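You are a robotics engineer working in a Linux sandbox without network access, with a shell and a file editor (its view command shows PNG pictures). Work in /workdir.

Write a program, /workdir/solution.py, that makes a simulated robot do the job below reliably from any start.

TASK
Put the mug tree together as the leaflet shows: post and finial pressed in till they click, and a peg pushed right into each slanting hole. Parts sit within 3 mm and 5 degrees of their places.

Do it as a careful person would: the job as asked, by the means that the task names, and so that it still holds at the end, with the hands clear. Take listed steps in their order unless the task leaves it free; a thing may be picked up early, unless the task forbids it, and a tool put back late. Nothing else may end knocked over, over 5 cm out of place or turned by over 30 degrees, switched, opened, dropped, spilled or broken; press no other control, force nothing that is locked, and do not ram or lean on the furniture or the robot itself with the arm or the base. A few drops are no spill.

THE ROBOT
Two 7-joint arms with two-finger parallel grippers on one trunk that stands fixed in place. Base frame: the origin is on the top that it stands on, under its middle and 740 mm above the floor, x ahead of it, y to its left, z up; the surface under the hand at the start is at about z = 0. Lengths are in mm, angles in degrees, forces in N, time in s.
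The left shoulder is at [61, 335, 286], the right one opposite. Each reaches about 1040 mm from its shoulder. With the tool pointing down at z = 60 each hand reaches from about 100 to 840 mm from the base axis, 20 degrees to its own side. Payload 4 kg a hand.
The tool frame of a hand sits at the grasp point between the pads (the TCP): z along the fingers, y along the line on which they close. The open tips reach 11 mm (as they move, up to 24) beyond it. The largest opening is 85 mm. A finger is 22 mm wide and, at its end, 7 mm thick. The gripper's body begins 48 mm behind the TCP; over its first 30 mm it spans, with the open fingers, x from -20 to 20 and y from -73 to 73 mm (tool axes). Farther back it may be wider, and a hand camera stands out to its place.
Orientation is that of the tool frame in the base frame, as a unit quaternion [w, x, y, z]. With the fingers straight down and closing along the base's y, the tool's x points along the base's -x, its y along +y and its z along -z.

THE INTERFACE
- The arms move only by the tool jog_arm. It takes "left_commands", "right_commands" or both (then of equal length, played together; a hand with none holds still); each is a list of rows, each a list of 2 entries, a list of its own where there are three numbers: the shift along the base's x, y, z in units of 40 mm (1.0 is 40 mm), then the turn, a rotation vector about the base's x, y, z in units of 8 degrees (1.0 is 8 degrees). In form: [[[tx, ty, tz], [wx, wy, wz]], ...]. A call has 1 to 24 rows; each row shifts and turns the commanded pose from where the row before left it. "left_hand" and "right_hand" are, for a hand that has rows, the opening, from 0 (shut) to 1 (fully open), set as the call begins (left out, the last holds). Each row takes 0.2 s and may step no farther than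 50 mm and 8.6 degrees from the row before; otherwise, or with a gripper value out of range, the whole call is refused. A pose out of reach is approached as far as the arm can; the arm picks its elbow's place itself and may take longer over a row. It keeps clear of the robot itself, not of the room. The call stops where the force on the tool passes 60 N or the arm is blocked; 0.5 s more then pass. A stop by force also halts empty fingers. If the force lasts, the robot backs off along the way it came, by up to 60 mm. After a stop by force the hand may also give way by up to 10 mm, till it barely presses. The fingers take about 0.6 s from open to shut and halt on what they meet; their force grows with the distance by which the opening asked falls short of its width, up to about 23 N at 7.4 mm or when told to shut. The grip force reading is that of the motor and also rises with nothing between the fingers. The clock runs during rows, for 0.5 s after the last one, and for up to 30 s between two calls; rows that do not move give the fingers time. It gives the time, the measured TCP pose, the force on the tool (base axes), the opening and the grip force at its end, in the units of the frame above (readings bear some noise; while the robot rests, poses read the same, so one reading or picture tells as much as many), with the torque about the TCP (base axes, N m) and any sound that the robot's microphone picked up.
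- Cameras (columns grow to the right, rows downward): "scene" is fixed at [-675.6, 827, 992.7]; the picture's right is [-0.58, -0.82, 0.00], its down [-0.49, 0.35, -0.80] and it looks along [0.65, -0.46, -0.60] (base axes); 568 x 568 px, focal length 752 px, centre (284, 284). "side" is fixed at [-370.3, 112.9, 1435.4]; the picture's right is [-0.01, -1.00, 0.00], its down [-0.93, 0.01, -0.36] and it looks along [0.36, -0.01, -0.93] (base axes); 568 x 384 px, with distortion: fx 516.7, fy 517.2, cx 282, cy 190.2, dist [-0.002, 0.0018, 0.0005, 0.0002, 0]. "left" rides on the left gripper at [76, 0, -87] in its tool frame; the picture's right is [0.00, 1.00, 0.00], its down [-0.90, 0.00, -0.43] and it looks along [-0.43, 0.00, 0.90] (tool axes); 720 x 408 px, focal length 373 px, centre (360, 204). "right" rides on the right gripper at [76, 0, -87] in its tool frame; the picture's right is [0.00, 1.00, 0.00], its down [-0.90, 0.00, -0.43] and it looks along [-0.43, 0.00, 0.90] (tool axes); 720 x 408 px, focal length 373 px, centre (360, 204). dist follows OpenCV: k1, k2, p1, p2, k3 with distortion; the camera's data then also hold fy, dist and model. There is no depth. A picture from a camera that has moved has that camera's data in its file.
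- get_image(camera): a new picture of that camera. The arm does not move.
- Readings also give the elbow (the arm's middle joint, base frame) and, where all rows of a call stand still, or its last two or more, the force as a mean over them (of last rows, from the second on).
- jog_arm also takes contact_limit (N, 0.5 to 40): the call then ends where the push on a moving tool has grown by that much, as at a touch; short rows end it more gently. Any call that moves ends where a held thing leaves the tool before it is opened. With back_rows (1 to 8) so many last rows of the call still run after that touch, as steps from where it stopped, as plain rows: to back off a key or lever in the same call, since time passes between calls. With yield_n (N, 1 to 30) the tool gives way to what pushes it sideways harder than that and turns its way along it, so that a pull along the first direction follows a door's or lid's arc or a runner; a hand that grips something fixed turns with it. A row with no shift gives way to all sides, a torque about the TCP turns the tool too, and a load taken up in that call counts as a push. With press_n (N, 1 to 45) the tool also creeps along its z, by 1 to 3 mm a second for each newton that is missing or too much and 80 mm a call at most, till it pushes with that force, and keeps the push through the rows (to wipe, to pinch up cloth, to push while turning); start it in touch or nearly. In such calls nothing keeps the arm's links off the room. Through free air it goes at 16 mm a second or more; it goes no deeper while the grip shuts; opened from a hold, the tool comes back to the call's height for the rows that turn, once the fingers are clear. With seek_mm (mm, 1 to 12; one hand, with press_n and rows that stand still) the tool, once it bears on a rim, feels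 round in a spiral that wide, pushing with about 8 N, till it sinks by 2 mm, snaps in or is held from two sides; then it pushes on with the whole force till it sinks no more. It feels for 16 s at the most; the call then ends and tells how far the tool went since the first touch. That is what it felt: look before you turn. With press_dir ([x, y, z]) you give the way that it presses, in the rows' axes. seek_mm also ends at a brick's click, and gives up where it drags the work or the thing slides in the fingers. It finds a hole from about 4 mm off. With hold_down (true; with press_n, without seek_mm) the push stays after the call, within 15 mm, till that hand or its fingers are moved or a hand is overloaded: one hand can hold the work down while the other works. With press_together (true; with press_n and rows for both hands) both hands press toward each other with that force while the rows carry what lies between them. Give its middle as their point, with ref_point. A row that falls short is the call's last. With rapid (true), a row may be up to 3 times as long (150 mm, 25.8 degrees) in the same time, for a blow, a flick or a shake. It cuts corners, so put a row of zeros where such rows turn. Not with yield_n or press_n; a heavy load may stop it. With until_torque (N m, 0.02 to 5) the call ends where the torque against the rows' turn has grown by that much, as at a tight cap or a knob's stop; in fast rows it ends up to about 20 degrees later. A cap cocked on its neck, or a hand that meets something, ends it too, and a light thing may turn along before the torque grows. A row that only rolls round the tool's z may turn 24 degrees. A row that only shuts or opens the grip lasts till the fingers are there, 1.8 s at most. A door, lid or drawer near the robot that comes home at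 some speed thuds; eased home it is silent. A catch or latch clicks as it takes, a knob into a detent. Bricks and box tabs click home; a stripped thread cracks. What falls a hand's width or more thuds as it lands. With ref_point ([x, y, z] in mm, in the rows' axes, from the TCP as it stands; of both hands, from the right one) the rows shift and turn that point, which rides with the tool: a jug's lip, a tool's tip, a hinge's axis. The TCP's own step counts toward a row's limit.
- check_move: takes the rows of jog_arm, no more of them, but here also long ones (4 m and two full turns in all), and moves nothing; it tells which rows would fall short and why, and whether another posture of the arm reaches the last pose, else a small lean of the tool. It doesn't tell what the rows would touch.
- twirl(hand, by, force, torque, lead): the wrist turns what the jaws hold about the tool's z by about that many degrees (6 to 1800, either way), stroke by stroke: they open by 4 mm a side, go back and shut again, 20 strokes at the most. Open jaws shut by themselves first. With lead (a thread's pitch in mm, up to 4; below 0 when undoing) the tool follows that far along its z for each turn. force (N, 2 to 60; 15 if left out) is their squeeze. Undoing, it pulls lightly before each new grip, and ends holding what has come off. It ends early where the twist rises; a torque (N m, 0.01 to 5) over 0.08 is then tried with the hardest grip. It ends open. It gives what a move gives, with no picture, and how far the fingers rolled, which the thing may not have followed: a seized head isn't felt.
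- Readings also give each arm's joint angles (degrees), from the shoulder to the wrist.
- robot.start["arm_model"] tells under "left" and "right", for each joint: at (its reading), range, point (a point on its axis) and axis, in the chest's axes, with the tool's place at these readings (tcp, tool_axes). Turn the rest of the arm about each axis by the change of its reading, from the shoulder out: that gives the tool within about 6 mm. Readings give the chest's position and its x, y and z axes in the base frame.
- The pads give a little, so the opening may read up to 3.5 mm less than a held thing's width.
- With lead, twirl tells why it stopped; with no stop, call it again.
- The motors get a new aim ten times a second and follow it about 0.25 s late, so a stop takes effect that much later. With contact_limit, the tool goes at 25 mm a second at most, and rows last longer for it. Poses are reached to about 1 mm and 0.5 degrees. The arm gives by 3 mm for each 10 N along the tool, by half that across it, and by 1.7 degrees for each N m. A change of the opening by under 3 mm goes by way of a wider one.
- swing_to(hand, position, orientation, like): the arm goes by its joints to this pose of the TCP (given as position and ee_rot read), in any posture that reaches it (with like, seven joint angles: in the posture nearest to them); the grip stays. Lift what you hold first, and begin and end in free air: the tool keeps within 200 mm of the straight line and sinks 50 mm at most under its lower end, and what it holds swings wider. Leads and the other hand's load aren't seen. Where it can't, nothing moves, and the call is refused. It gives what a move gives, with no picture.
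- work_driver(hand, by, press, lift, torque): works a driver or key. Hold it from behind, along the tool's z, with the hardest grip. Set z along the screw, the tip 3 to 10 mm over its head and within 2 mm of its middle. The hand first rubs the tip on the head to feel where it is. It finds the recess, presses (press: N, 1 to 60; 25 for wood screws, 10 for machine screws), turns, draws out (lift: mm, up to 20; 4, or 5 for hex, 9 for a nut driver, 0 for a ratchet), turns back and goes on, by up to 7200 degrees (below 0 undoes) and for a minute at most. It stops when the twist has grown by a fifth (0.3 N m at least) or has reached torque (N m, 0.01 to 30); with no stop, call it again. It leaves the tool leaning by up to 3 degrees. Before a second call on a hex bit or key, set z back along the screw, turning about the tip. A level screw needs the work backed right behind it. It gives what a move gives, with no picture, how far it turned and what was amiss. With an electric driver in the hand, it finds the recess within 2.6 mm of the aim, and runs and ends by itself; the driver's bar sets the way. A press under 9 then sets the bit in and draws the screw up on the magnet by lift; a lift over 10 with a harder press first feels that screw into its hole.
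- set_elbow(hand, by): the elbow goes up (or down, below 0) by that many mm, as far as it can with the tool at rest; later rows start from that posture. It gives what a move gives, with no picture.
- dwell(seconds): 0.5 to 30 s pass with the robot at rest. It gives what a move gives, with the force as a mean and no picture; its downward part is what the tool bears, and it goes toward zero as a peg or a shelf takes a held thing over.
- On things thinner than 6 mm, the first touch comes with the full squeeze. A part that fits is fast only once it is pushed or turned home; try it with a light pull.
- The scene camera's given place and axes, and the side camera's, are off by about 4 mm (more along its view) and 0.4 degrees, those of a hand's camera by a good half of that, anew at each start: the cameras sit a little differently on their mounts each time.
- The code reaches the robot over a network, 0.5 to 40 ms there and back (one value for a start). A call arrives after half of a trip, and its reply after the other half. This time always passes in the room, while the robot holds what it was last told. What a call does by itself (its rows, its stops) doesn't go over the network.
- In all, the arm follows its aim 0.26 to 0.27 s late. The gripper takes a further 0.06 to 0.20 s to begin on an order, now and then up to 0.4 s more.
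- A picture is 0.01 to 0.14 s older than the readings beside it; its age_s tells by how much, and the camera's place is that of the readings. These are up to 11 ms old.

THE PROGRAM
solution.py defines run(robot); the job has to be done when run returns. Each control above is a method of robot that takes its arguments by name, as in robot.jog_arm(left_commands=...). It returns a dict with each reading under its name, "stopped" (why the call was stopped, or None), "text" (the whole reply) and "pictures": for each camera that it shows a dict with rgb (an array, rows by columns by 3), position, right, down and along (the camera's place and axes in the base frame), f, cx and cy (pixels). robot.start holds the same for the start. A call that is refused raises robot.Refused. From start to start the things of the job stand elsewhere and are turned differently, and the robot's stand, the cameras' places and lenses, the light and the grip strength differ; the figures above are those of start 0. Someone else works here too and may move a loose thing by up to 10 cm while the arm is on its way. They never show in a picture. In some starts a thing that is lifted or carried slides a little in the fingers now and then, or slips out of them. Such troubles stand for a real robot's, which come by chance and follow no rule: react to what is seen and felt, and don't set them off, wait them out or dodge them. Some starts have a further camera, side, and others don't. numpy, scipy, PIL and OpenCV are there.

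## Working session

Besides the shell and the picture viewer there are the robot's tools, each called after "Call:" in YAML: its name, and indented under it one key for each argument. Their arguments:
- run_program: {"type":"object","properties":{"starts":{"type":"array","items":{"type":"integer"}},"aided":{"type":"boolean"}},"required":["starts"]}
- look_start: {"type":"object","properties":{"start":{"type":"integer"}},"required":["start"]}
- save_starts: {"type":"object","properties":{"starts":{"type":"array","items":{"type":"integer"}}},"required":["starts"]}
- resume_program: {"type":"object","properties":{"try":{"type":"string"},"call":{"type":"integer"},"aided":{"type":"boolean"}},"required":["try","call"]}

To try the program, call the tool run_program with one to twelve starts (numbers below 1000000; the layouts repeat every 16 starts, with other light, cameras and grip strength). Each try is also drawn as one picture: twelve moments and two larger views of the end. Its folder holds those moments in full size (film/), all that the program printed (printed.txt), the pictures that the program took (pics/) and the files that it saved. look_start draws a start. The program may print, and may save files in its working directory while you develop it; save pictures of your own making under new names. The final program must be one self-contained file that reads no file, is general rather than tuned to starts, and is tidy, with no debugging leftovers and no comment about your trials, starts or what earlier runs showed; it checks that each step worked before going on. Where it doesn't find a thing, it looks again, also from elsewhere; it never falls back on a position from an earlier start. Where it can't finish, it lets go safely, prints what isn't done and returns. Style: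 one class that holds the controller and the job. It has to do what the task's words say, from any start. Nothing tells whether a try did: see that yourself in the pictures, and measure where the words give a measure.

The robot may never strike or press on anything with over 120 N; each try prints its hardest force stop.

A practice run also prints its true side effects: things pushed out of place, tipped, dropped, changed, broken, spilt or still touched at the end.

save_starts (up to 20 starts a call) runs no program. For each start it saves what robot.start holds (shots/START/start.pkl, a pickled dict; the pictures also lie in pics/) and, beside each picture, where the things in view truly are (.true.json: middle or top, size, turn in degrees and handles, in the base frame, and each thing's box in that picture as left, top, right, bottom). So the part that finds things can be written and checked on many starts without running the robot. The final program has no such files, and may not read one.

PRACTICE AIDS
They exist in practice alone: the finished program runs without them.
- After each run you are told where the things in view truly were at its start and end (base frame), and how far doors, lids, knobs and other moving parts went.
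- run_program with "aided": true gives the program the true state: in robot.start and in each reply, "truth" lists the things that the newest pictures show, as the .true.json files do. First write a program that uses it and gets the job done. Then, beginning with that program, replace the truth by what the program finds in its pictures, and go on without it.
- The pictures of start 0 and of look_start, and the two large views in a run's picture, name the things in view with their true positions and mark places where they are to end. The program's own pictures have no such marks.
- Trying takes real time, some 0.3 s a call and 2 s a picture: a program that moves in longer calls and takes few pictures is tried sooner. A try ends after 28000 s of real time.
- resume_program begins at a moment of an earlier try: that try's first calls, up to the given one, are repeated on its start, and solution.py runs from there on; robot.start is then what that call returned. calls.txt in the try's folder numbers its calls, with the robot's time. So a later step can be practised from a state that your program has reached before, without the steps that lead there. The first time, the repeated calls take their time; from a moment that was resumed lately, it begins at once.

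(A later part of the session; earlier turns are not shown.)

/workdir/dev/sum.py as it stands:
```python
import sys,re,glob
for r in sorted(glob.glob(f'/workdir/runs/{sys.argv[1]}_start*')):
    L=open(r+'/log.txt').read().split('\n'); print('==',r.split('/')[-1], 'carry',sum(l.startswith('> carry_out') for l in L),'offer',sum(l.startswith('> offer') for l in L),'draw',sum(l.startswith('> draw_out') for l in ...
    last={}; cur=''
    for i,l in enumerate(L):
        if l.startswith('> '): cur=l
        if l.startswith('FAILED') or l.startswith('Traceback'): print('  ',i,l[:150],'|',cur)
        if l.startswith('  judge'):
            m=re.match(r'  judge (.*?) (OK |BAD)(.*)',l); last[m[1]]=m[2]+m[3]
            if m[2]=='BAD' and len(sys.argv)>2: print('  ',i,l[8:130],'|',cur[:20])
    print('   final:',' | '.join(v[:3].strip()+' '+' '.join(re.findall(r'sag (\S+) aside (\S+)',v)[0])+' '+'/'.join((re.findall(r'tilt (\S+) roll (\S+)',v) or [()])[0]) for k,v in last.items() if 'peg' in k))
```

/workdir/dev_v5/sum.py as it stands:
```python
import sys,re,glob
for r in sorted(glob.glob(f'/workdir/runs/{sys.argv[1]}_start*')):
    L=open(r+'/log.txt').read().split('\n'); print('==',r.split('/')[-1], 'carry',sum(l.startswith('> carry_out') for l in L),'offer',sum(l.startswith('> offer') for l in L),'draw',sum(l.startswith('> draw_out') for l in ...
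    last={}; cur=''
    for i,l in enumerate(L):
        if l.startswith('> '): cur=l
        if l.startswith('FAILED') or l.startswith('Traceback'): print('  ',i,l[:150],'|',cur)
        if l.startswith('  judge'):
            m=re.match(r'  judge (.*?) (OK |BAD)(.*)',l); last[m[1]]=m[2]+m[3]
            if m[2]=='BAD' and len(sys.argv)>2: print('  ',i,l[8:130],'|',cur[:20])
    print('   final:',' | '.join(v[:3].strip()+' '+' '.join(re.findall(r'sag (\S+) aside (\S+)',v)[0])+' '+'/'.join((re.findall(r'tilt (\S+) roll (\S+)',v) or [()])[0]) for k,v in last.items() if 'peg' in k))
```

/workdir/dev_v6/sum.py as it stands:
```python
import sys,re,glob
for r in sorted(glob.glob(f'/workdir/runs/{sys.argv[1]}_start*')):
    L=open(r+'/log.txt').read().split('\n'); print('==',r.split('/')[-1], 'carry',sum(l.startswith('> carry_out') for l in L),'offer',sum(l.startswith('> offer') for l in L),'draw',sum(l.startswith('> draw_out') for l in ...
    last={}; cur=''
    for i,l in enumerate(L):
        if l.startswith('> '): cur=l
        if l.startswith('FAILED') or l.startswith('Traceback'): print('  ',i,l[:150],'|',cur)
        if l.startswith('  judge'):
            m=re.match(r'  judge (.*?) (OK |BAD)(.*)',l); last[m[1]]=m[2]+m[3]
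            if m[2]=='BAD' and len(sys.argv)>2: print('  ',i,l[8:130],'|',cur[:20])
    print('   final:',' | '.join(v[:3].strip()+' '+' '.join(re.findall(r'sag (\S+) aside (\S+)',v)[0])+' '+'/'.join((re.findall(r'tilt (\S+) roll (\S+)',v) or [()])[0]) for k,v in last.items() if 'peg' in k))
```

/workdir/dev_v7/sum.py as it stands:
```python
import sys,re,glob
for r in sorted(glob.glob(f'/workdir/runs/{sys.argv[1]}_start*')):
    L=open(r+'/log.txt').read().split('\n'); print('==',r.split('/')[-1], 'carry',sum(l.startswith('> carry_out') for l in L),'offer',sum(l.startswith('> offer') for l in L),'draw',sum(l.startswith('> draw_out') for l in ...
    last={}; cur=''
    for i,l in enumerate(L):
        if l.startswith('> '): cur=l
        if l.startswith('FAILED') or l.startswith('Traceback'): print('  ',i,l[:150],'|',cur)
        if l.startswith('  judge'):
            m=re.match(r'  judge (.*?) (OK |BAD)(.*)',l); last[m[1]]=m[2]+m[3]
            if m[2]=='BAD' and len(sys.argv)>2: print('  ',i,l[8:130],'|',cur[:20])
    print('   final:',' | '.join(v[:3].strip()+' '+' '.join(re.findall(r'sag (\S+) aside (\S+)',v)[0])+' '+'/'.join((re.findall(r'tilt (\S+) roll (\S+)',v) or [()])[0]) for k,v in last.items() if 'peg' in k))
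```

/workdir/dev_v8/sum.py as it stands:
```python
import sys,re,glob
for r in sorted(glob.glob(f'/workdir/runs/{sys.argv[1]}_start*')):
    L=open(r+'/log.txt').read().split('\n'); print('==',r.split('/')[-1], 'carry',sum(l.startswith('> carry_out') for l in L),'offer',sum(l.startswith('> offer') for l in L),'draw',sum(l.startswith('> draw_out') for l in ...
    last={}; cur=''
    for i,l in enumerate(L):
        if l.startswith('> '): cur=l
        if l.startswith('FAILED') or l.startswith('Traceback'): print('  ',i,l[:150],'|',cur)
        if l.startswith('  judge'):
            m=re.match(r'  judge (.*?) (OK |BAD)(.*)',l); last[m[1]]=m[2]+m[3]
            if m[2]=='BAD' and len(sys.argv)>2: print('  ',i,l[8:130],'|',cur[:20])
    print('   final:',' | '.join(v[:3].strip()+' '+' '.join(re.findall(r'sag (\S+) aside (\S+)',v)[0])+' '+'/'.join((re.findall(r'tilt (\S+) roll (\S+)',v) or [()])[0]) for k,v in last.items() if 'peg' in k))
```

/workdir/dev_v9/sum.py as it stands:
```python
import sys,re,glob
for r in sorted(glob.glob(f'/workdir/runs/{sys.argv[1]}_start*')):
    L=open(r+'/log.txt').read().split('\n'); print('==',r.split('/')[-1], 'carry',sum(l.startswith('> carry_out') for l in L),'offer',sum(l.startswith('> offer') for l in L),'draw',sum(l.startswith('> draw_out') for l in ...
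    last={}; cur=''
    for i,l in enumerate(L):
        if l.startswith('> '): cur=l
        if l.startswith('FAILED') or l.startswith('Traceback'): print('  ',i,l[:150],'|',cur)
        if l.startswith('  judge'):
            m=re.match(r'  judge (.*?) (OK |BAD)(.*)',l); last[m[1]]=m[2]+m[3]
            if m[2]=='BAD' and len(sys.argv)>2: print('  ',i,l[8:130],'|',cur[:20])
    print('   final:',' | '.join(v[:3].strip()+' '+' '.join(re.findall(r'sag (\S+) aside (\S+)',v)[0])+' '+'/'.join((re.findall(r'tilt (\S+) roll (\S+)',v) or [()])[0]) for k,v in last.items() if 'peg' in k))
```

```bash
cd /workdir && python3 dev/sum.py 040 v | cut -c1-230; for s in 57 73 79; do echo "=== $s"; grep -n "effort\|FAILED\|^> \(carry\|turn\|survey\|shove\|lay\|draw\)\|best.*put in\|best.*take" runs/040_start$s/log.txt | cut -c1-170; done
```

```text
== 040_start57 carry 14 offer 14 draw 7 survey 2 inspect 6 [' 1293.0130622386932 141.365743157 [(']
   272 FAILED carry_out the lower peg 1 will not go in | > draw_out left lower peg 1 call 205 t=317.0
   372 lower peg 1 BAD [ 0.6 -0.2  0.6] sag 4.48 aside -0.42 TRUE tilt 59 roll -1.9 tree [(0.3)] | > slide left lower p
   397 lower peg 1 BAD [ 0.6 -0.3  0.7] sag 4.42 aside +0.73 TRUE tilt 60 roll +13.9 tree [(0.3)] | > slide left lower p
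   530 middle peg 1 BAD [ 0.4 -0.3  0.4] sag 4.92 aside +0.24 TRUE tilt 60 roll -14.6 tree [(-0.4)] | > slide right middle
   608 middle peg 2 BAD [ 0.3 -0.3  1.9] sag 4.04 aside -0.09 TRUE tilt 59 roll -1.3 tree [(0.4)] | > slide right middle
   780 lower peg 2 BAD [0.6 0.4 0.4] sag 4.66 aside +0.21 TRUE tilt 60 roll +12.2 tree [(1.6)] | > inspect call 567 t
   final: OK 3.42 -0.61 58/-3.3 | OK 3.80 -0.17 59/-5.0 | OK 3.38 +1.34 58/+0.2 | OK 3.45 -0.19 58/-1.2 | OK 3.56 -0.34 58/+2.8 | OK 3.78 -0.70 59/-5.8
== 040_start73 carry 10 offer 9 draw 1 survey 1 inspect 5 [" 951.9960691928864 103.612949843 [('"]
   280 middle peg 1 BAD [ 0.5 -0.3  0.6] sag 5.76 aside -0.01 TRUE tilt 60 roll -13.8 tree [(1.9)] | > slide left middle 
   512 lower peg 1 BAD [0.3 0.6 0.9] sag 4.99 aside -1.65 TRUE tilt 60 roll +14.7 tree [(-0.4)] | > inspect call 379 t
   final: OK 3.48 -0.38 58/+2.4 | OK 3.57 -0.22 58/-3.8 | OK 3.70 +0.52 58/-2.8 | OK 3.93 +1.66 59/+6.2 | OK 3.73 -1.25 59/-5.0 | OK 3.96 +0.27 59/+6.6
== 040_start75 carry 9 offer 8 draw 0 survey 1 inspect 4 [" 814.4803621768951 87.104610672 [('f"]
   436 lower peg 1 BAD [0.2 0.2 0.5] sag 4.19 aside -2.05 TRUE tilt 59 roll -10.8 tree [(0.1)] | > inspect call 307 t
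   final: OK 3.52 -0.35 58/+4.3 | OK 3.52 -0.06 58/-0.4 | OK 3.55 -0.05 58/+1.3 | OK 3.52 +0.32 58/-0.3 | OK 3.56 -0.02 58/-0.5 | OK 3.32 -0.48 58/-0.2
== 040_start79 carry 17 offer 12 draw 2 survey 5 inspect 12 [' 1654.8133993148804 206.857906125 [(']
   418 FAILED offer the right arm finds no way to put in the upper peg 1 | > offer right upper peg 1 call 274 t=485.6
   480 FAILED offer the right arm finds no way to put in the upper peg 1 | > offer right upper peg 1 call 316 t=587.4
   568 FAILED offer the right arm finds no way to put in the upper peg 1 | > offer right upper peg 1 call 393 t=753.7
   626 FAILED offer the right arm finds no way to put in the upper peg 1 | > offer right upper peg 1 call 434 t=842.4
   795 lower peg 1 BAD [0.5 0.3 0.5] sag 5.61 aside +2.81 TRUE tilt 58 roll -1.2 tree [(1.2)] | > inspect call 574 t
   798 middle peg 2 BAD [0.5 0.1 0.3] sag 4.44 aside +1.08 TRUE tilt 60 roll +13.7 tree [(1.2)] | > inspect call 574 t
   871 lower peg 1 BAD [0.4 0.5 0.6] sag 7.12 aside +3.86 TRUE tilt 60 roll -13.3 tree [(0.8)] | > inspect call 631 t
   917 lower peg 1 BAD [0.3 0.5 0.6] sag 5.87 aside +4.94 TRUE tilt 58 roll +7.7 tree [(0.8)] | > inspect call 666 t
   964 lower peg 1 BAD [0.9 0.6 0.7] sag 6.73 aside +3.67 TRUE tilt 60 roll -9.5 tree [(0.5)] | > inspect call 699 t
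   final: OK 3.68 +0.93 58/+3.0 | OK 3.64 +0.99 59/+8.3 | OK 4.00 -0.52 59/+8.7 | OK 3.24 +0.60 58/+0.5 | OK 3.09 -0.47 58/+0.8 | OK 3.92 -0.93 59/-9.2
== 040_start86 carry 8 offer 8 draw 0 survey 1 inspect 3 [" 808.0697429180145 96.356637493 [('f"]
   final: OK 3.46 +0.90 58/+0.0 | OK 3.58 +0.63 58/+0.1 | OK 3.29 +0.01 58/-2.5 | OK 3.45 +0.11 58/+0.7 | OK 3.41 +0.35 58/-0.5 | OK 3.48 -1.65 58/+3.3
== 040_start88 carry 8 offer 8 draw 0 survey 1 inspect 4 [" 744.2352693080902 74.977324845 [('f"]
   final: OK 3.38 -0.22 58/-0.5 | OK 3.47 +0.14 58/-0.7 | OK 3.42 -0.18 58/+0.1 | OK 3.35 +0.72 58/-1.4 | OK 3.34 -0.46 58/-1.0 | OK 3.47 +0.00 58/-1.3
== 040_start94 carry 8 offer 8 draw 0 survey 1 inspect 4 [" 762.4077916145325 79.15883444 [('fo"]
   final: OK 3.42 +0.26 58/+0.8 | OK 3.37 -1.36 58/+1.3 | OK 3.33 +0.44 58/-0.8 | OK 3.55 -0.01 58/+0.3 | OK 3.36 +0.24 58/+0.4 | OK 3.72 +0.45 58/+0.2
== 040_start97 carry 8 offer 9 draw 1 survey 1 inspect 4 [" 822.8616099357605 96.711965745 [('f"]
   final: OK 3.42 -0.43 58/-0.7 | OK 3.50 +0.72 58/+1.0 | OK 3.61 +1.12 58/-1.4 | OK 3.27 +0.17 58/-0.2 | OK 3.45 -1.48 58/-1.2 | OK 3.65 -0.69 59/+0.6
=== 57
3:> survey call 2 t=2.1
40:> carry_out post call 40 t=80.4
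43:  best right take the post [8.5  8.76 9.27] 47 47
62:  best right put in the post [2.12  inf  inf] 1 12
116:> carry_out lower peg 1 call 82 t=171.3
117:  effort [inf]
118:> turn_tree call 82 t=171.3
119:  effort [ inf 2.51 2.34  inf  inf  inf  inf  inf  inf  inf  inf  inf  inf  inf 2.42  inf  inf  inf]
120:  effort [1.87 1.8  2.19  inf  inf  inf 1.93  inf  inf 2.14  inf 1.66 2.61  inf  inf  inf  inf 2.15]
147:  best left take the lower peg 1 [2.88 3.06 3.12] 15 15
166:  best left put in the lower peg 1 [1.11  inf  inf] 1 12
184:> draw_out left lower peg 1 call 129 t=253.4
188:  best left put in the lower peg 1 [0.9 inf inf] 1 12
205:> draw_out left lower peg 1 call 147 t=268.7
209:  best left put in the lower peg 1 [0.94  inf  inf] 1 12
226:> draw_out left lower peg 1 call 165 t=283.2
230:  best left put in the lower peg 1 [0.95  inf  inf] 1 12
247:> draw_out left lower peg 1 call 183 t=297.7
251:  best left put in the lower peg 1 [0.95  inf  inf] 1 12
268:> draw_out left lower peg 1 call 201 t=312.4
271:> draw_out left lower peg 1 call 205 t=317.0
273:FAILED carry_out the lower peg 1 will not go in
280:> survey call 209 t=326.1
324:> carry_out lower peg 1 call 248 t=420.4
325:  effort [1.86]
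326:> turn_tree call 248 t=420.4
327:  effort [2.18  inf  inf  inf 1.81  inf  inf  inf  inf 1.86 2.53  inf 3.47  inf  inf 2.07 1.6  1.62]
329:  best left put in the lower peg 1 [1.23  inf  inf] 1 12
347:> draw_out left lower peg 1 call 263 t=446.2
351:  best left put in the lower peg 1 [0.95  inf  inf] 1 12
380:> carry_out lower peg 1 call 290 t=473.3
383:  best left take the lower peg 1 [1.19 1.7 ] 2 2
405:> carry_out lower peg 1 call 309 t=502.4
408:  best left take the lower peg 1 [1.16 1.71] 2 2
430:> carry_out lower peg 2 call 328 t=531.1
431:  effort [1.95]
434:  best right take the lower peg 2 [3.27 3.74 3.89] 15 15
454:  best right put in the lower peg 2 [1.43 1.65  inf] 2 12
488:> carry_out middle peg 1 call 369 t=596.0
489:  effort [1.73]
492:  best right take the middle peg 1 [3.16 3.2  3.3 ] 12 12
505:  best right put in the middle peg 1 [1.73  inf  inf] 1 12
540:> carry_out middle peg 1 call 411 t=674.3
543:  best right take the middle peg 1 [1.26 1.8  2.88] 3 3
568:> carry_out middle peg 2 call 433 t=711.2
569:  effort [1.32]
572:  best right take the middle peg 2 [2.6  2.69 2.77] 9 9
584:  best right put in the middle peg 2 [1.23 1.31 1.42] 7 12
616:> carry_out middle peg 2 call 471 t=768.1
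619:  best right take the middle peg 2 [0.87 0.98 1.13] 3 3
641:> carry_out upper peg 1 call 490 t=794.5
642:  effort [1.44]
645:  best left take the upper peg 1 [3.06 3.27 3.28] 5 5
656:  best left put in the upper peg 1 [1.41 2.54  inf] 2 12
690:> carry_out upper peg 2 call 530 t=857.1
691:  effort [1.1]
694:  best left take the upper peg 2 [2.7  3.23 3.54] 3 3
713:  best left put in the upper peg 2 [1.26 1.33 1.36] 8 12
787:> carry_out lower peg 2 call 587 t=966.1
790:  best right take the lower peg 2 [1.99] 1 1
840:> carry_out finial call 627 t=1060.9
843:  best left take the finial [2.41 2.54 2.68] 4 4
855:  best left put in the finial [0.87 0.87 0.92] 12 12
=== 73
3:> survey call 2 t=1.9
40:> carry_out post call 40 t=79.3
43:  best right take the post [ 9.28  9.48 10.05] 53 53
62:  best right put in the post [2.1 inf inf] 1 12
102:> carry_out lower peg 1 call 84 t=170.8
103:  effort [inf]
104:> turn_tree call 84 t=170.8
105:  effort [ inf 2.58 2.28  inf  inf  inf  inf  inf  inf  inf  inf  inf 3.12  inf  inf  inf  inf  inf]
106:  effort [1.94 1.54 2.11  inf  inf  inf 2.    inf  inf 2.36  inf 1.72 1.9   inf  inf 2.83  inf  inf]
133:  best right take the lower peg 1 [2.64 2.65 2.65] 18 18
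152:  best right put in the lower peg 1 [1.28 1.29 1.3 ] 5 12
185:> carry_out lower peg 2 call 143 t=271.3
186:  effort [1.66]
189:  best right take the lower peg 2 [3.17 3.18 3.32] 15 15
209:  best right put in the lower peg 2 [1.26  inf  inf] 1 12
241:> carry_out middle peg 1 call 182 t=330.2
242:  effort [1.19]
245:  best left take the middle peg 1 [2.5  2.69 2.84] 9 9
256:  best left put in the middle peg 1 [0.97 1.19 1.21] 3 12
288:> carry_out middle peg 1 call 220 t=384.5
291:  best left take the middle peg 1 [0.91 0.99 1.24] 3 3
313:> carry_out middle peg 2 call 239 t=412.2
314:  effort [1.44]
317:  best right take the middle peg 2 [2.71 2.74 2.75] 9 9
336:  best right put in the middle peg 2 [1.14 1.16  inf] 2 12
371:> carry_out upper peg 1 call 280 t=472.6
372:  effort [1.3]
375:  best left take the upper peg 1 [2.87 3.12 3.21] 5 5
388:  best left put in the upper peg 1 [1.32 1.49 1.6 ] 4 12
406:> draw_out left upper peg 1 call 309 t=517.7
410:  best left put in the upper peg 1 [0.96 1.01 1.18] 6 12
440:> carry_out upper peg 2 call 337 t=546.3
441:  effort [0.99]
444:  best right take the upper peg 2 [2.34 2.98 3.67] 3 3
456:  best right put in the upper peg 2 [1.3  1.31 1.38] 5 12
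520:> carry_out lower peg 1 call 401 t=668.0
523:  best right take the lower peg 1 [ 1.37 13.45] 2 2
577:> carry_out finial call 445 t=761.4
580:  best left take the finial [2.29 2.31 2.31] 4 4
592:  best left put in the finial [0.94 0.97 1.13] 11 12
=== 79
3:> survey call 2 t=2.7
37:> carry_out post call 37 t=65.2
40:  best right take the post [1.96 2.16 2.2 ] 4 4
58:  best right put in the post [1.25 1.26 1.28] 9 12
128:> carry_out lower peg 1 call 78 t=157.1
129:  effort [inf]
130:> turn_tree call 78 t=157.1
131:  effort [ inf  inf  inf  inf  inf 1.93  inf  inf  inf  inf  inf 3.64  inf  inf  inf  inf  inf 2.55]
158:  best right take the lower peg 1 [2.32 2.34 2.38] 16 16
169:  best right put in the lower peg 1 [1.1  1.33 1.41] 5 12
201:> carry_out lower peg 2 call 136 t=257.4
202:  effort [1.91]
205:  best right take the lower peg 2 [3.09 3.26 3.32] 13 13
224:  best right put in the lower peg 2 [1.65 1.97 2.03] 3 12
278:> carry_out middle peg 1 call 180 t=327.9
279:  effort [1.2]
282:  best right take the middle peg 1 [2.56 2.73 2.88] 10 10
301:  best right put in the middle peg 1 [0.96 0.98 1.41] 6 12
334:> carry_out middle peg 2 call 219 t=393.7
335:  effort [1.18]
338:  best right take the middle peg 2 [2.42 2.98 3.04] 7 7
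357:  best right put in the middle peg 2 [1.16 1.19 1.35] 12 12
393:> carry_out upper peg 1 call 261 t=464.5
394:  effort [1.76]
397:  best right take the upper peg 1 [3.27 3.73 3.78] 4 4
409:  best right put in the upper peg 1 [1.21 1.23 1.43] 3 12
419:FAILED offer the right arm finds no way to put in the upper peg 1
420:> draw_out right upper peg 1 call 283 t=506.9
425:> survey call 285 t=513.8
463:> carry_out upper peg 1 call 316 t=587.4
464:  effort [1.67]
466:  best right put in the upper peg 1 [1.26 1.31 1.63] 3 12
481:FAILED offer the right arm finds no way to put in the upper peg 1
482:> lay_down right call 330 t=622.1
495:> survey call 339 t=647.5
541:> carry_out upper peg 1 call 381 t=725.1
542:  effort [1.65]
545:  best right take the upper peg 1 [2.57 3.33 5.28] 10 10
556:  best right put in the upper peg 1 [1.22 1.26 1.45] 3 12
569:FAILED offer the right arm finds no way to put in the upper peg 1
570:> draw_out right upper peg 1 call 405 t=781.3
575:> survey call 407 t=788.3
609:> carry_out upper peg 1 call 434 t=842.4
610:  effort [1.57]
612:  best right put in the upper peg 1 [1.23 1.28 1.64] 3 12
627:FAILED offer the right arm finds no way to put in the upper peg 1
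628:> lay_down right call 448 t=882.6
639:> survey call 455 t=904.0
691:> carry_out upper peg 1 call 503 t=1017.1
692:  effort [1.57]
695:  best right take the upper peg 1 [4.44 4.5  4.55] 16 16
705:  best right put in the upper peg 1 [1.21 1.21 1.6 ] 3 12
735:> carry_out upper peg 2 call 538 t=1079.0
736:  effort [1.]
739:  best right take the upper peg 2 [4.91 4.99 5.24] 8 8
751:  best right put in the upper peg 2 [0.9  1.06 1.26] 6 12
803:> carry_out lower peg 1 call 590 t=1170.3
806:  best right take the lower peg 1 [1.15 1.58] 2 2
828:> carry_out middle peg 2 call 609 t=1202.2
831:  best right take the middle peg 2 [1.06 1.28 1.38] 3 3
879:> carry_out lower peg 1 call 647 t=1284.8
882:  best right take the lower peg 1 [1.19 1.67] 2 2
925:> carry_out lower peg 1 call 680 t=1345.8
928:  best right take the lower peg 1 [1.18 1.57] 2 2
972:> carry_out lower peg 1 call 714 t=1406.9
975:  best right take the lower peg 1 [1.18 1.63] 2 2
1018:> carry_out finial call 747 t=1469.5
1021:  best right take the finial [2.04 2.23 2.48] 4 4
1031:  best right put in the finial [0.91 0.92 0.96] 12 12
```

```bash
cd /workdir && sed -n 116,372p runs/040_start57/log.txt | cut -c1-190 | grep -v "swing\|stand aside" | head -190
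```

```text
> carry_out lower peg 1 call 82 t=171.3
  effort [inf]
> turn_tree call 82 t=171.3
  effort [ inf 2.51 2.34  inf  inf  inf  inf  inf  inf  inf  inf  inf  inf  inf 2.42  inf  inf  inf]
  effort [1.87 1.8  2.19  inf  inf  inf 1.93  inf  inf 2.14  inf 1.66 2.61  inf  inf  inf  inf 2.15]
    83 jog_a r right_hand=0.52 t=179.7 [320.5, -323.6, 429.6] F [0.4, 0.2, -0.7] o 44.3 q [2, -7, 1, 90, 0, 97, -1]  
  best right turn the tree [0.74 0.75 0.78] 12 12
  fit24 [86] tree [128.1  34.9   0.1] el 90.0 az 159.2 yaw 61.6 share 0.96/146 d [-0.91  0.66  0.07 -0.04 -0.01  0.  ] err [-0.9  0.9  0.1] 0 62.0
    87 jog_a r right_hand=0.52 t=185.7 [128.3, 34.5, 299.1] F [0.0, 0.2, 0.5] o 44.3 q [76, 10, -4, 97, 1, 73, 10]  
    88 jog_a r contact_limit=8.00 t=188.5 [128.5, 35.4, 244.1] F [-0.2, -0.1, 0.1] o 44.3 q [75, 13, -4, 104, 1, 63, 10]  
    89 jog_a r right_hand=0.00 t=190.2 [128.6, 35.5, 244.0] F [1.1, 0.2, -0.3] o 28.8 q [75, 13, -4, 104, 1, 63, 10]  
    90 jog_a r t=191.7 [168.6, 35.2, 247.9] F [0.7, 0.2, -2.2] o 28.8 q [70, 14, -4, 102, 1, 64, 36]  
    91 jog_a r t=192.9 [168.7, 35.3, 244.1] F [-0.1, -0.7, 1.6] o 28.8 q [70, 14, -4, 103, 1, 64, 36]  
    92 jog_a r right_hand=0.52 t=194.2 [168.5, 35.1, 244.2] F [0.5, -0.5, 0.3] o 44.1 q [70, 14, -4, 103, 1, 64, 36]  
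    93 jog_a r t=195.8 [167.8, 34.8, 297.9] F [0.4, -0.2, 0.5] o 44.1 q [70, 11, -4, 96, 1, 73, 36]  
> inspect call 93 t=195.8
  best left watch from the side [1.06 1.19 1.36] 278 1236
  best right watch from the side [1.35 1.53 1.58] 315 1236
  fit25 [96, 101] tree [169.1  34.5   0. ] el 90.0 az 142.9 yaw 81.5 share 0.84/407 d [ 0.16 -0.28  0.02 -0.03  0.02 -0.  ] err [0.1 1.6 0. ] 0 82.0
  fit26 [96, 101] tree [169.2  34.5  -0. ] el 89.9 az 168.9 yaw 81.7 share 0.81/479 d [-0.   -0.05 -0.   -0.05  0.    0.19] err [ 0.1  1.5 -0. ] 0 82.0
  fit27 [96, 101] peg [169.3  35.7  85.8] el 30.4 az 82.6 yaw -98.3 share 0.08/106 d [-0.04  0.02 -1.87  0.39 -0.84  0.  ] err [ 50.2 -94.3  63.3] 0 -89.0
> fetch lower peg 1 call 102 t=214.5
    103 jog_a l left_hand=0.42 t=218.6 [320.1, 394.6, 429.9] F [0.6, 0.5, 1.0] o 36.6 q [-12, -6, 2, 90, 0, 96, -31]  
  best left take the lower peg 1 [2.88 3.06 3.12] 15 15
  fit28 [107] peg [ 68.6 165.5   0.2] el 89.3 az 66.1 yaw -12.6 share 0.50/131 d [ 0.02 -1.03 -0.17 -0.33  0.13  0.  ] err [-0.2 -0.  -0.3] 0 -94.0
    108 jog_a l left_hand=0.42 t=225.2 [107.0, 158.9, 115.0] F [-0.2, -0.4, -0.2] o 36.6 q [39, 35, -1, 127, -21, 62, -10]  
    109 jog_a l contact_limit=8.00 t=228.0 [68.0, 166.4, 76.6] F [0.6, -0.5, 0.6] o 36.6 q [40, 40, -4, 134, -26, 49, -6]  
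    110 jog_a l left_hand=0.00 t=228.9 [68.0, 166.4, 76.6] F [0.3, 0.3, 0.4] o 14.9 q [40, 40, -4, 134, -26, 49, -6]  
    111 jog_a l t=230.5 [67.8, 166.6, 100.3] F [-0.2, 0.1, -0.9] o 14.9 q [40, 36, -4, 133, -25, 54, -9]  
    112 jog_a l t=231.8 [68.9, 165.7, 146.0] F [-0.5, 0.0, 0.3] o 14.9 q [40, 28, -4, 132, -23, 63, -13]  
  fit29 [114] peg [ 65.1 166.2  66.2] el 86.7 az -7.1 yaw -11.5 share 0.61/133 d [ 0.46 -0.6   2.69  0.95  0.1  -1.01] err [-1.4  0.9 -3.3] 1 -94.0
  fit30 [114] peg [108.5 150.6  71.1] el 61.1 az 154.9 yaw -11.0 share 0.18/145 d [ 2.08  0.47  0.91  0.34 14.33 -0.29] err [20.  -5.3 -3.9] 1 -94.0
  fit31 [114] peg [ 69.8 165.   69.6] el 89.1 az 5.5 yaw -9.4 share 0.58/126 d [-0.97 -0.77 -0.5   0.56  2.23 -0.65] err [1.6 0.1 0.1] 1 -94.0
  fit32 [114] peg [ 65.2 167.2  66.1] el 86.2 az -7.1 yaw -12.3 share 0.62/132 d [-4.21  0.91 -1.12  0.52  4.94 -0.42] err [-0.9  1.8 -3.5] 1 -94.0
  fit33 [114] peg [ 76.2 163.9  74.4] el 84.9 az 161.8 yaw -11.2 share 0.54/125 d [ 0.04 -0.36  4.66  2.16 -5.49 -2.19] err [3.4 0.1 4.7] 1 -94.0
  fit34 [114] peg [ 99.6 152.3  55.1] el 72.0 az 152.8 yaw -12.0 share 0.21/136 d [ 3.27 -1.19  0.3  -0.68 16.68  0.55] err [ 18.3  -6.4 -16.5] 1 -94.0
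  fit35 [114] peg [ 70.1 164.9  69.8] el 89.3 az 134.5 yaw -13.6 share 0.57/127 d [ 2.05 -0.82  5.7   0.15 -6.75 -0.24] err [0.8 0.3 0.3] 1 -94.0
  fit36 [114] peg [ 44.9 171.7  52.2] el 75.3 az -12.3 yaw -12.2 share 0.50/132 d [ 2.2   0.43 -0.7  -0.15 -3.45  0.21] err [-13.    4.3 -18.7] 1 -94.0
  fit37 [114] peg [ 95.9 152.9  51.3] el 75.9 az 146.6 yaw -12.6 share 0.21/135 d [-0.19 -0.84  0.45 -0.29 11.27  0.19] err [ 17.9  -6.1 -19.6] 1 -94.0
> offer left lower peg 1 call 114 t=232.8
  best left put in the lower peg 1 [1.11  inf  inf] 1 12
  best right watch from the side [2.85 3.14 3.15] 30 456
  fit38 [117, 121] peg [177.   80.  118.7] el 32.7 az 84.4 yaw -35.1 share 0.82/229 d [-3.22  0.2  -1.52  0.53  4.95 -0.44] err [-0.4  1.3 -0.3] 57 -150.0
  fit38 [117, 121] tree [169.   34.2   0.1] el 89.9 az 146.8 yaw 82.1 share 0.82/410 d [-0.35  0.12  0.12 -0.08  0.04  0.36] err [-0.1  1.3  0.1] 0 82.0
  tip [ 1.66  1.71 34.61] lean [-2.26 -1.94] tree tilt [-0.07  0.05]
    122 jog_a l contact_limit=6.00 t=249.9 [180.3, 118.3, 143.9] F [0.9, -0.6, 0.2] o 14.9 q [22, 23, -5, 128, -30, 56, 64]  
  fit39 [124, 125] peg [171.8  57.2  99.5] el 35.2 az 82.3 yaw -38.4 share 0.82/188 d [-1.24 -0.05 -0.6   0.24  0.77 -0.24] err [-0.3  1.3 -0.9] 55 -150.0
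  fit39 [124, 125] tree [169.1  34.1   0.2] el 89.9 az 135.2 yaw 81.9 share 0.83/404 d [-0.04 -0.12  0.16 -0.08  0.06 -0.15] err [-0.   1.3  0.2] 0 82.0
  tip [-0.79 -0.49  4.52] lean [ 0.24 -0.23] tree tilt [-0.07  0.07]
    126 jog_a l t=252.1 [181.2, 118.7, 144.2] F [-0.9, -0.5, -0.2] o 14.9 q [22, 23, -5, 128, -30, 56, 64]  
> slide left lower peg 1 call 126 t=252.1
    127 jog_a l t=253.4 [179.5, 107.2, 136.7] F [-0.8, 2.3, 3.1] o 14.9 q [25, 25, -4, 128, -32, 55, 64]  
  fit40 [128, 129] peg [170.   46.   93.6] el 33.9 az 82.3 yaw -36.9 share 0.72/143 d [-2.24 -0.25 -1.74  0.16  6.54 -0.15] err [-1.1  1.6 -0.6] 55 -149.0
  fit40 [128, 129] tree [168.8  29.5   0.1] el 89.8 az 152.3 yaw 81.9 share 0.79/392 d [-4.6  -0.36  0.14 -0.2   0.07  0.01] err [0.4 0.7 0.1] 0 82.0
  tip [-1.66 -0.86 -4.39] lean [-1.07 -0.17] tree tilt [-0.19  0.1 ]
> draw_out left lower peg 1 call 129 t=253.4
    130 jog_a l t=256.8 [183.5, 134.6, 155.9] F [0.2, -0.4, 0.3] o 14.9 q [21, 21, -2, 128, -28, 60, 65]  
  fit41 [132, 133] tree [168.6  29.6   0.1] el 89.9 az 143.7 yaw 81.9 share 0.80/399 d [ 0.05  0.3   0.12 -0.09  0.05 -0.01] err [0.4 0.7 0.1] 0 82.0
> offer left lower peg 1 call 133 t=257.8
  best left put in the lower peg 1 [0.9 inf inf] 1 12
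  best right watch from the side [2.82 3.08 3.13] 20 384
  fit42 [136, 139] peg [174.8  72.5 114.7] el 34.9 az 81.7 yaw -38.2 share 0.83/219 d [-0.56 -0.3  -1.25  0.18 -0.1  -0.12] err [-0.9  1.6  0.2] 54 -148.0
  fit42 [136, 139] tree [168.4  29.8   0.1] el 89.9 az 146.2 yaw 81.9 share 0.79/438 d [ 0.13  0.21  0.08 -0.1   0.05  0.  ] err [0.2 0.9 0.1] 0 82.0
  tip [ 0.31  0.56 29.66] lean [-0.06  0.28] tree tilt [-0.09  0.06]
    140 jog_a l contact_limit=6.00 t=265.1 [181.7, 113.1, 144.9] F [0.0, -0.3, 0.5] o 14.9 q [24, 24, -4, 127, -30, 57, 62]  
  fit43 [142, 143] peg [172.1  52.9 100.5] el 35.8 az 81.1 yaw -38.8 share 0.76/224 d [ 0.45 -0.02  1.95  0.41  0.07 -0.41] err [-0.4  1.5 -0.4] 54 -147.0
  fit43 [142, 143] tree [168.6  29.7   0.2] el 89.9 az 132.4 yaw 81.7 share 0.76/434 d [-0.07 -0.28  0.15 -0.08  0.07 -0.2 ] err [0.5 0.8 0.2] 0 82.0
  tip [-0.02  0.21  5.28] lean [0.85 0.55] tree tilt [-0.07  0.08]
    144 jog_a l t=267.3 [180.9, 113.3, 144.2] F [-0.4, -0.1, -0.5] o 14.9 q [24, 23, -4, 128, -30, 56, 63]  
> slide left lower peg 1 call 144 t=267.3
    145 jog_a l t=268.7 [179.2, 102.4, 136.3] F [-0.8, -0.1, -0.4] o 14.9 q [25, 25, -5, 128, -32, 54, 63]  
  fit44 [146, 147] peg [166.7  44.5  89.7] el 36.9 az 79.4 yaw -40.3 share 0.67/183 d [-3.67  0.04 -0.63  0.64 -3.01 -0.62] err [-2.7  3.5 -1.6] 54 -147.0
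  fit44 [146, 147] tree [168.6  29.7   0. ] el 89.6 az 160.1 yaw 81.4 share 0.73/499 d [ 0.03  0.03  0.03 -0.36  0.07 -0.31] err [-0.2  1.   0. ] 0 82.0
  tip [-3.62 -3.48 -8.3 ] lean [1.96 1.85] tree tilt [-0.35  0.13]
> draw_out left lower peg 1 call 147 t=268.7
    148 jog_a l t=272.3 [184.3, 134.0, 158.7] F [-0.1, 0.4, -1.0] o 14.9 q [21, 20, -3, 128, -28, 60, 64]  
  fit45 [150, 151] tree [168.3  29.5   0.1] el 89.9 az 144.2 yaw 82.0 share 0.78/438 d [-0.19  0.26  0.08 -0.1   0.05  0.58] err [0.1 0.7 0.1] 0 82.0
> offer left lower peg 1 call 151 t=273.3
  best left put in the lower peg 1 [0.94  inf  inf] 1 12
  best right watch from the side [2.72 3.07 3.15] 21 384
  fit46 [154, 157] peg [177.6  70.  117.3] el 33.0 az 84.7 yaw -35.1 share 0.78/223 d [-1.08  0.06 -2.32  0.26  0.7  -0.25] err [-0.9  1.2 -0.4] 56 -147.0
  fit46 [154, 157] tree [168.3  29.6   0. ] el 89.9 az 139.2 yaw 82.0 share 0.77/446 d [ 0.03  0.04  0.04 -0.08  0.05 -0.01] err [0.1 0.7 0. ] 0 82.0
  tip [ 3.55  3.77 29.66] lean [-1.88 -2.21] tree tilt [-0.07  0.06]
    158 jog_a l contact_limit=6.00 t=279.7 [180.7, 112.5, 143.9] F [-0.3, -0.2, 0.5] o 14.9 q [24, 23, -4, 128, -31, 56, 63]  
  fit47 [160, 161] peg [171.8  51.8  99.6] el 35.1 az 82.4 yaw -37.2 share 0.74/227 d [ 3.2  -0.1   2.15  0.4  -1.98 -0.37] err [-0.4  1.9 -0.8] 54 -147.0
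  fit47 [160, 161] tree [168.5  29.7   0.1] el 89.9 az 135.2 yaw 81.8 share 0.74/437 d [ 0.19 -0.15  0.14 -0.07  0.05 -0.21] err [0.3 0.9 0.1] 0 82.0
  tip [-0.14  0.25  3.88] lean [ 0.12 -0.46] tree tilt [-0.06  0.06]
    162 jog_a l t=281.9 [181.1, 112.9, 144.1] F [0.2, -0.6, -0.9] o 14.9 q [24, 23, -5, 128, -30, 56, 63]  
> slide left lower peg 1 call 162 t=281.9
    163 jog_a l t=283.2 [179.1, 101.5, 136.5] F [1.1, -0.1, -1.2] o 14.9 q [26, 25, -4, 128, -32, 55, 63]  
  fit48 [164, 165] peg [166.8  44.   89.7] el 37.4 az 79.0 yaw -40.6 share 0.70/185 d [-1.23 -0.65 -0.21  0.08 -4.28  0.  ] err [-1.5  2.7 -1.2] 54 -147.0
  fit48 [164, 165] tree [168.6  29.5   0.1] el 89.7 az 157.8 yaw 81.4 share 0.72/504 d [-0.17 -0.21  0.07 -0.34  0.08 -0.37] err [-0.1  0.8  0.1] 0 82.0
  tip [-3.39 -3.5  -8.61] lean [2.53 2.1 ] tree tilt [-0.32  0.13]
> draw_out left lower peg 1 call 165 t=283.2
    166 jog_a l t=286.8 [184.4, 132.6, 158.8] F [-0.6, -0.9, -0.8] o 14.9 q [22, 20, -2, 128, -28, 60, 64]  
  fit49 [168, 169] tree [168.2  29.5   0.1] el 89.9 az 140.4 yaw 82.1 share 0.77/438 d [-0.15  0.39  0.07 -0.09  0.05  0.71] err [0.1 0.6 0.1] 0 82.0
> offer left lower peg 1 call 169 t=287.8
  best left put in the lower peg 1 [0.95  inf  inf] 1 12
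  best right watch from the side [2.73 3.15 3.26] 20 372
  fit50 [172, 175] peg [177.1  70.4 117.4] el 32.3 az 85.0 yaw -33.8 share 0.81/222 d [ 0.03  0.24 -1.2   0.53  1.68 -0.5 ] err [-0.6  1.9 -0.9] 57 -147.0
  fit50 [172, 175] tree [168.3  29.6   0.1] el 89.9 az 158.0 yaw 81.9 share 0.76/443 d [ 0.18 -0.05  0.05 -0.08  0.02 -0.23] err [0.2 0.7 0.1] 0 82.0
  tip [ 3.35  3.11 29.92] lean [-2.62 -2.62] tree tilt [-0.07  0.03]
    176 jog_a l contact_limit=6.00 t=294.2 [180.1, 112.1, 146.4] F [-0.2, -1.3, -0.2] o 14.9 q [24, 23, -4, 128, -31, 56, 63]  
  fit51 [178, 179] peg [170.5  52.5 101.2] el 35.5 az 81.7 yaw -39.0 share 0.74/225 d [-0.37 -0.05 -1.6   0.72 -1.63 -0.69] err [-1.3  2.3 -0.9] 54 -147.0
  fit51 [178, 179] tree [168.6  29.4   0.1] el 89.9 az 147.3 yaw 81.5 share 0.77/449 d [-0.15 -0.31  0.14 -0.12  0.06 -0.37] err [0.4 0.6 0.1] 0 82.0
  tip [ 0.8  -1.3   5.38] lean [ 0.52 -0.07] tree tilt [-0.11  0.07]
    180 jog_a l t=296.3 [181.3, 112.5, 146.4] F [-0.3, -0.8, 0.4] o 14.9 q [24, 23, -4, 128, -31, 56, 64]  
> slide left lower peg 1 call 180 t=296.3
    181 jog_a l t=297.7 [180.3, 101.0, 137.4] F [-0.5, 0.2, 0.1] o 14.3 q [25, 25, -5, 127, -32, 55, 63]  
  fit52 [182, 183] peg [166.7  44.   90.2] el 37.3 az 78.5 yaw -41.0 share 0.68/179 d [-1.42  0.23 -1.82  0.9  -2.24 -0.91] err [-2.2  3.7 -1.9] 54 -147.0
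  fit52 [182, 183] tree [168.6  29.1   0. ] el 89.6 az 162.8 yaw 81.3 share 0.69/511 d [-0.34 -0.08  0.02 -0.37  0.05 -0.23] err [-0.1  1.3  0. ] 0 82.0
  tip [-3.25 -3.58 -7.94] lean [2.4  2.44] tree tilt [-0.35  0.11]
> draw_out left lower peg 1 call 183 t=297.7
    184 jog_a l t=301.3 [185.6, 132.9, 159.4] F [-0.5, -0.4, 0.3] o 14.3 q [21, 20, -3, 128, -28, 60, 65]  
  fit53 [186, 187] tree [168.1  29.    0.1] el 89.9 az 140.2 yaw 82.0 share 0.77/448 d [-0.21  0.55  0.06 -0.08  0.05  0.69] err [-0.1  1.1  0.1] 0 82.0
> offer left lower peg 1 call 187 t=302.3
  best left put in the lower peg 1 [0.95  inf  inf] 1 12
  best right watch from the side [2.72 3.08 3.15] 19 384
  fit54 [190, 193] peg [176.3  70.  117.2] el 33.3 az 83.7 yaw -35.7 share 0.80/221 d [ 0.39  0.3  -1.99  0.19 -1.06 -0.24] err [-0.6  2.  -0.4] 56 -147.0
  fit54 [190, 193] tree [168.3  28.8   0.1] el 89.9 az 146.7 yaw 81.8 share 0.78/451 d [-0.13 -0.26  0.06 -0.07  0.03 -0.12] err [0.1 0.9 0.1] 0 82.0
  tip [ 3.03  2.23 30.06] lean [-1.62 -1.53] tree tilt [-0.07  0.04]
    194 jog_a l contact_limit=6.00 t=308.8 [179.7, 113.1, 144.9] F [-0.6, 0.7, 0.1] o 14.3 q [22, 22, -4, 129, -32, 55, 64]  
  fit55 [196, 197] peg [170.2  53.2 100.1] el 35.7 az 81.2 yaw -39.2 share 0.78/207 d [ 0.41  0.01 -0.7   0.75  1.68 -0.69] err [-0.3  1.9 -0.9] 54 -146.0
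  fit55 [196, 197] tree [168.5  28.8   0.1] el 89.9 az 137.9 yaw 81.7 share 0.77/446 d [ 0.03 -0.16  0.14 -0.08  0.05 -0.15] err [0.3 0.9 0.1] 0 82.0
  tip [-0.9  -1.66  5.88] lean [0.79 0.43] tree tilt [-0.07  0.07]
    198 jog_a l t=311.0 [179.9, 112.6, 144.9] F [0.0, 0.4, 0.0] o 14.3 q [22, 22, -5, 130, -33, 54, 66]  
> slide left lower peg 1 call 198 t=311.0
    199 jog_a l t=312.4 [178.9, 100.6, 136.9] F [0.1, -0.1, -0.2] o 14.3 q [23, 24, -6, 130, -34, 52, 65]  
  fit56 [200, 201] peg [166.4  42.7  90.2] el 37.5 az 78.4 yaw -40.9 share 0.66/173 d [-1.58  0.7  -0.93  1.28 -2.83 -1.21] err [-1.5  2.2 -1.7] 55 -146.0
  fit56 [200, 201] tree [168.4  26.3   0. ] el 89.7 az 150.7 yaw 81.1 share 0.71/476 d [-2.51 -0.32  0.   -0.28  0.1  -0.64] err [-0.2  0.6  0. ] 0 82.0
  tip [-3.99 -4.13 -6.81] lean [2.65 2.27] tree tilt [-0.26  0.15]
> draw_out left lower peg 1 call 201 t=312.4
    202 jog_a l t=315.9 [184.8, 131.0, 157.8] F [0.8, 0.3, 0.8] o 14.3 q [19, 20, -4, 129, -30, 58, 66]  
  fit57 [204, 205] tree [168.   26.4   0.1] el 89.9 az 142.5 yaw 81.8 share 0.75/451 d [ 0.02  0.44  0.07 -0.08  0.05  0.76] err [-0.2  0.5  0.1] 0 82.0
> draw_out left lower peg 1 call 205 t=317.0
    206 jog_a l t=318.1 [184.8, 130.7, 157.7] F [0.9, 0.6, -0.1] o 14.3 q [19, 20, -4, 129, -30, 58, 66]  
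FAILED carry_out the lower peg 1 will not go in
< carry_out cpu 21.0
    209 jog_a r right_hand=1.00 t=326.1 [320.1, -333.4, 430.0] F [0.3, 0.5, -0.3] o 85.3 q [1, -7, 2, 90, 0, 97, 91]  
> survey call 209 t=326.1
  best right look over the table [-0.68 -0.62 -0.58] 134 250
  best right look over the table [-0.81 -0.65 -0.63] 164 250
  best right look over the table [-0.49 -0.46 -0.4 ] 139 250
  best right look over the table [-0.09 -0.08  0.01] 149 250
  fit58 [212, 215, 219] tree [167.6  26.2   0.1] el 89.9 az 109.9 yaw 82.1 share 0.89/567 d [ 0.82  2.49  0.08 -0.04  0.08  0.26] err [-0.4  0.3  0.1] 0 82.0
> inspect call 223 t=357.7
  best right watch from the side [1.31 1.33 1.35] 312 1248
  best right watch from the side [1.96 2.12 2.16] 312 1248
  fit59 [227, 232] tree [168.4  26.1   0.1] el 89.9 az 134.4 yaw 82.1 share 0.86/385 d [ 0.08 -0.76  0.05 -0.05  0.04 -0.  ] err [0.3 0.2 0.1] 0 82.0
  fit60 [227, 232] tree [168.3  26.2  -0. ] el 89.9 az 123.7 yaw 81.9 share 0.86/463 d [ 0.01  0.13 -0.02 -0.04  0.04  1.32] err [ 0.2  0.3 -0. ] 0 82.0
  fit61 [227, 232] peg [168.8  28.9  86.6] el 30.8 az 79.8 yaw -98.1 share 0.08/108 d [-0.04  0.05  0.97 -2.2  -1.7   0.  ] err [  51.5 -101.5   64.3] 0 -89.0
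  cand peg [(1.02, [121.0, 223.0, 1.0], 1.0), (0.88, [13.0, 164.0, -0.0], 1.0), (0.85, [12.0, 165.0, 1.0], 1.0), (0.54, [13.0, -151.0, -0.0], 1.0), (0.53, [13.0, -152.0, -1.0], 1.0), (0.34, 
  cand finial [(1.37, [-1.0, -151.0, 0.0], 1.0), (1.29, [2.0, -151.0, 6.0], 1.0), (1.02, [-27.0, -150.0, 23.0], 0.2), (0.99, [-31.0, -150.0, 18.0], 0.1), (0.9, [20.0, -151.0, 25.0], -0.1), (
  best right look over the table [0.09 0.13 0.2 ] 147 250
  best right look over the table [0.21 0.28 0.31] 145 250
  best right look over the table [0.32 0.38 0.38] 141 250
  best right look over the table [0.32 0.35 0.46] 153 250
  fit62 [212, 215, 219] tree [167.7  26.2   0. ] el 89.9 az 115.7 yaw 81.5 share 0.85/1195 d [ 0.83  2.41  0.05 -0.06  0.08 -0.37] err [-0.4  0.4  0. ] 0 82.0
  cand peg [(1.05, [121.0, 224.0, -0.0], 1.0), (0.81, [13.0, 165.0, 0.0], 1.0), (0.79, [123.0, 169.0, -0.0], 1.0), (0.77, [66.0, 222.0, -0.0], 1.0), (0.75, [11.0, 220.0, 0.0], 1.0), (0.44, [
< survey cpu 15.5
> carry_out lower peg 1 call 248 t=420.4
  effort [1.86]
> turn_tree call 248 t=420.4
  effort [2.18  inf  inf  inf 1.81  inf  inf  inf  inf 1.86 2.53  inf 3.47  inf  inf 2.07 1.6  1.62]
> offer left lower peg 1 call 248 t=420.4
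  best left put in the lower peg 1 [1.23  inf  inf] 1 12
  best right watch from the side [2.81 3.1  3.15] 26 396
  fit63 [251, 255] peg [176.3  68.5 115.2] el 34.1 az 83.9 yaw -37.0 share 0.79/220 d [-0.94  0.12 -0.57  0.38  0.69 -0.31] err [-0.8  2.1 -0.8] 55 -144.0
  fit63 [251, 255] tree [168.3  26.5   0.1] el 89.9 az 141.7 yaw 81.9 share 0.83/423 d [ 0.46 -0.51  0.08 -0.06  0.04  0.38] err [0.2 0.6 0.1] 0 82.0
  tip [ 1.05  2.13 29.51] lean [-0.87 -1.61] tree tilt [-0.06  0.05]
    256 jog_a l contact_limit=6.00 t=442.7 [181.3, 109.4, 145.6] F [0.6, -0.2, -1.0] o 14.3 q [22, 22, -4, 130, -35, 54, 69]  
  fit64 [258, 259] peg [172.1  48.8 101.4] el 34.0 az 82.8 yaw -36.7 share 0.75/209 d [-0.98 -0.03  0.3   0.14  1.01 -0.12] err [-1.3  1.4 -0.7] 55 -144.0
  fit64 [258, 259] tree [168.4  26.6   0.1] el 89.9 az 134.0 yaw 81.7 share 0.83/440 d [ 0.02 -0.08  0.15 -0.06  0.05 -0.2 ] err [0.3 0.7 0.1] 0 82.0
  tip [1.19 0.56 5.03] lean [-0.95 -0.89] tree tilt [-0.05  0.05]
    260 jog_a l t=444.9 [182.0, 109.3, 145.7] F [-0.2, -0.5, -0.4] o 14.3 q [23, 22, -4, 130, -34, 55, 67]  
> slide left lower peg 1 call 260 t=444.9
    261 jog_a l t=446.2 [180.1, 98.5, 138.9] F [-0.1, 1.6, 1.6] o 14.3 q [24, 24, -4, 129, -35, 53, 67]  
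  fit65 [262, 263] peg [168.   39.8  91.8] el 36.5 az 80.1 yaw -40.1 share 0.74/155 d [ 0.55  0.15  0.76  0.38 -0.97 -0.37] err [-1.9  2.1 -1.8] 54 -144.0
  fit65 [262, 263] tree [168.2  23.2   0.1] el 89.8 az 153.9 yaw 81.5 share 0.78/463 d [-3.31 -0.29  0.12 -0.2   0.06 -0.16] err [0.8 1.4 0.1] 0 82.0
  tip [-3.14 -2.33 -5.52] lean [1.53 1.26] tree tilt [-0.19  0.09]
> draw_out left lower peg 1 call 263 t=446.2
    264 jog_a l t=449.6 [184.9, 126.5, 158.1] F [0.1, -0.8, -1.0] o 14.3 q [20, 20, -2, 129, -31, 58, 68]  
  fit66 [266, 267] tree [167.9  23.3   0.1] el 89.9 az 154.1 yaw 81.9 share 0.83/414 d [ 0.    0.31  0.11 -0.09  0.03  0.33] err [0.7 1.4 0.1] 0 82.0
> offer left lower peg 1 call 267 t=450.6
  best left put in the lower peg 1 [0.95  inf  inf] 1 12
  best right watch from the side [2.44 2.55 2.83] 23 408
  fit67 [270, 273] peg [175.4  65.8 116.2] el 34.4 az 82.3 yaw -37.6 share 0.82/211 d [ 0.29  0.31 -1.64  0.17  0.13 -0.23] err [-0.7  1.2 -0.6] 55 -144.0
  fit67 [270, 273] tree [167.8  23.2   0.1] el 89.9 az 141.9 yaw 81.7 share 0.84/423 d [-0.06  0.05  0.13 -0.06  0.04 -0.13] err [0.7 1.3 0.1] 0 82.0
  tip [ 1.48  1.5  30.55] lean [-0.57 -0.41] tree tilt [-0.06  0.05]
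    274 jog_a l contact_limit=6.00 t=457.0 [180.1, 106.8, 146.3] F [-0.6, 0.2, -0.5] o 14.3 q [22, 22, -4, 130, -35, 54, 68]  
```

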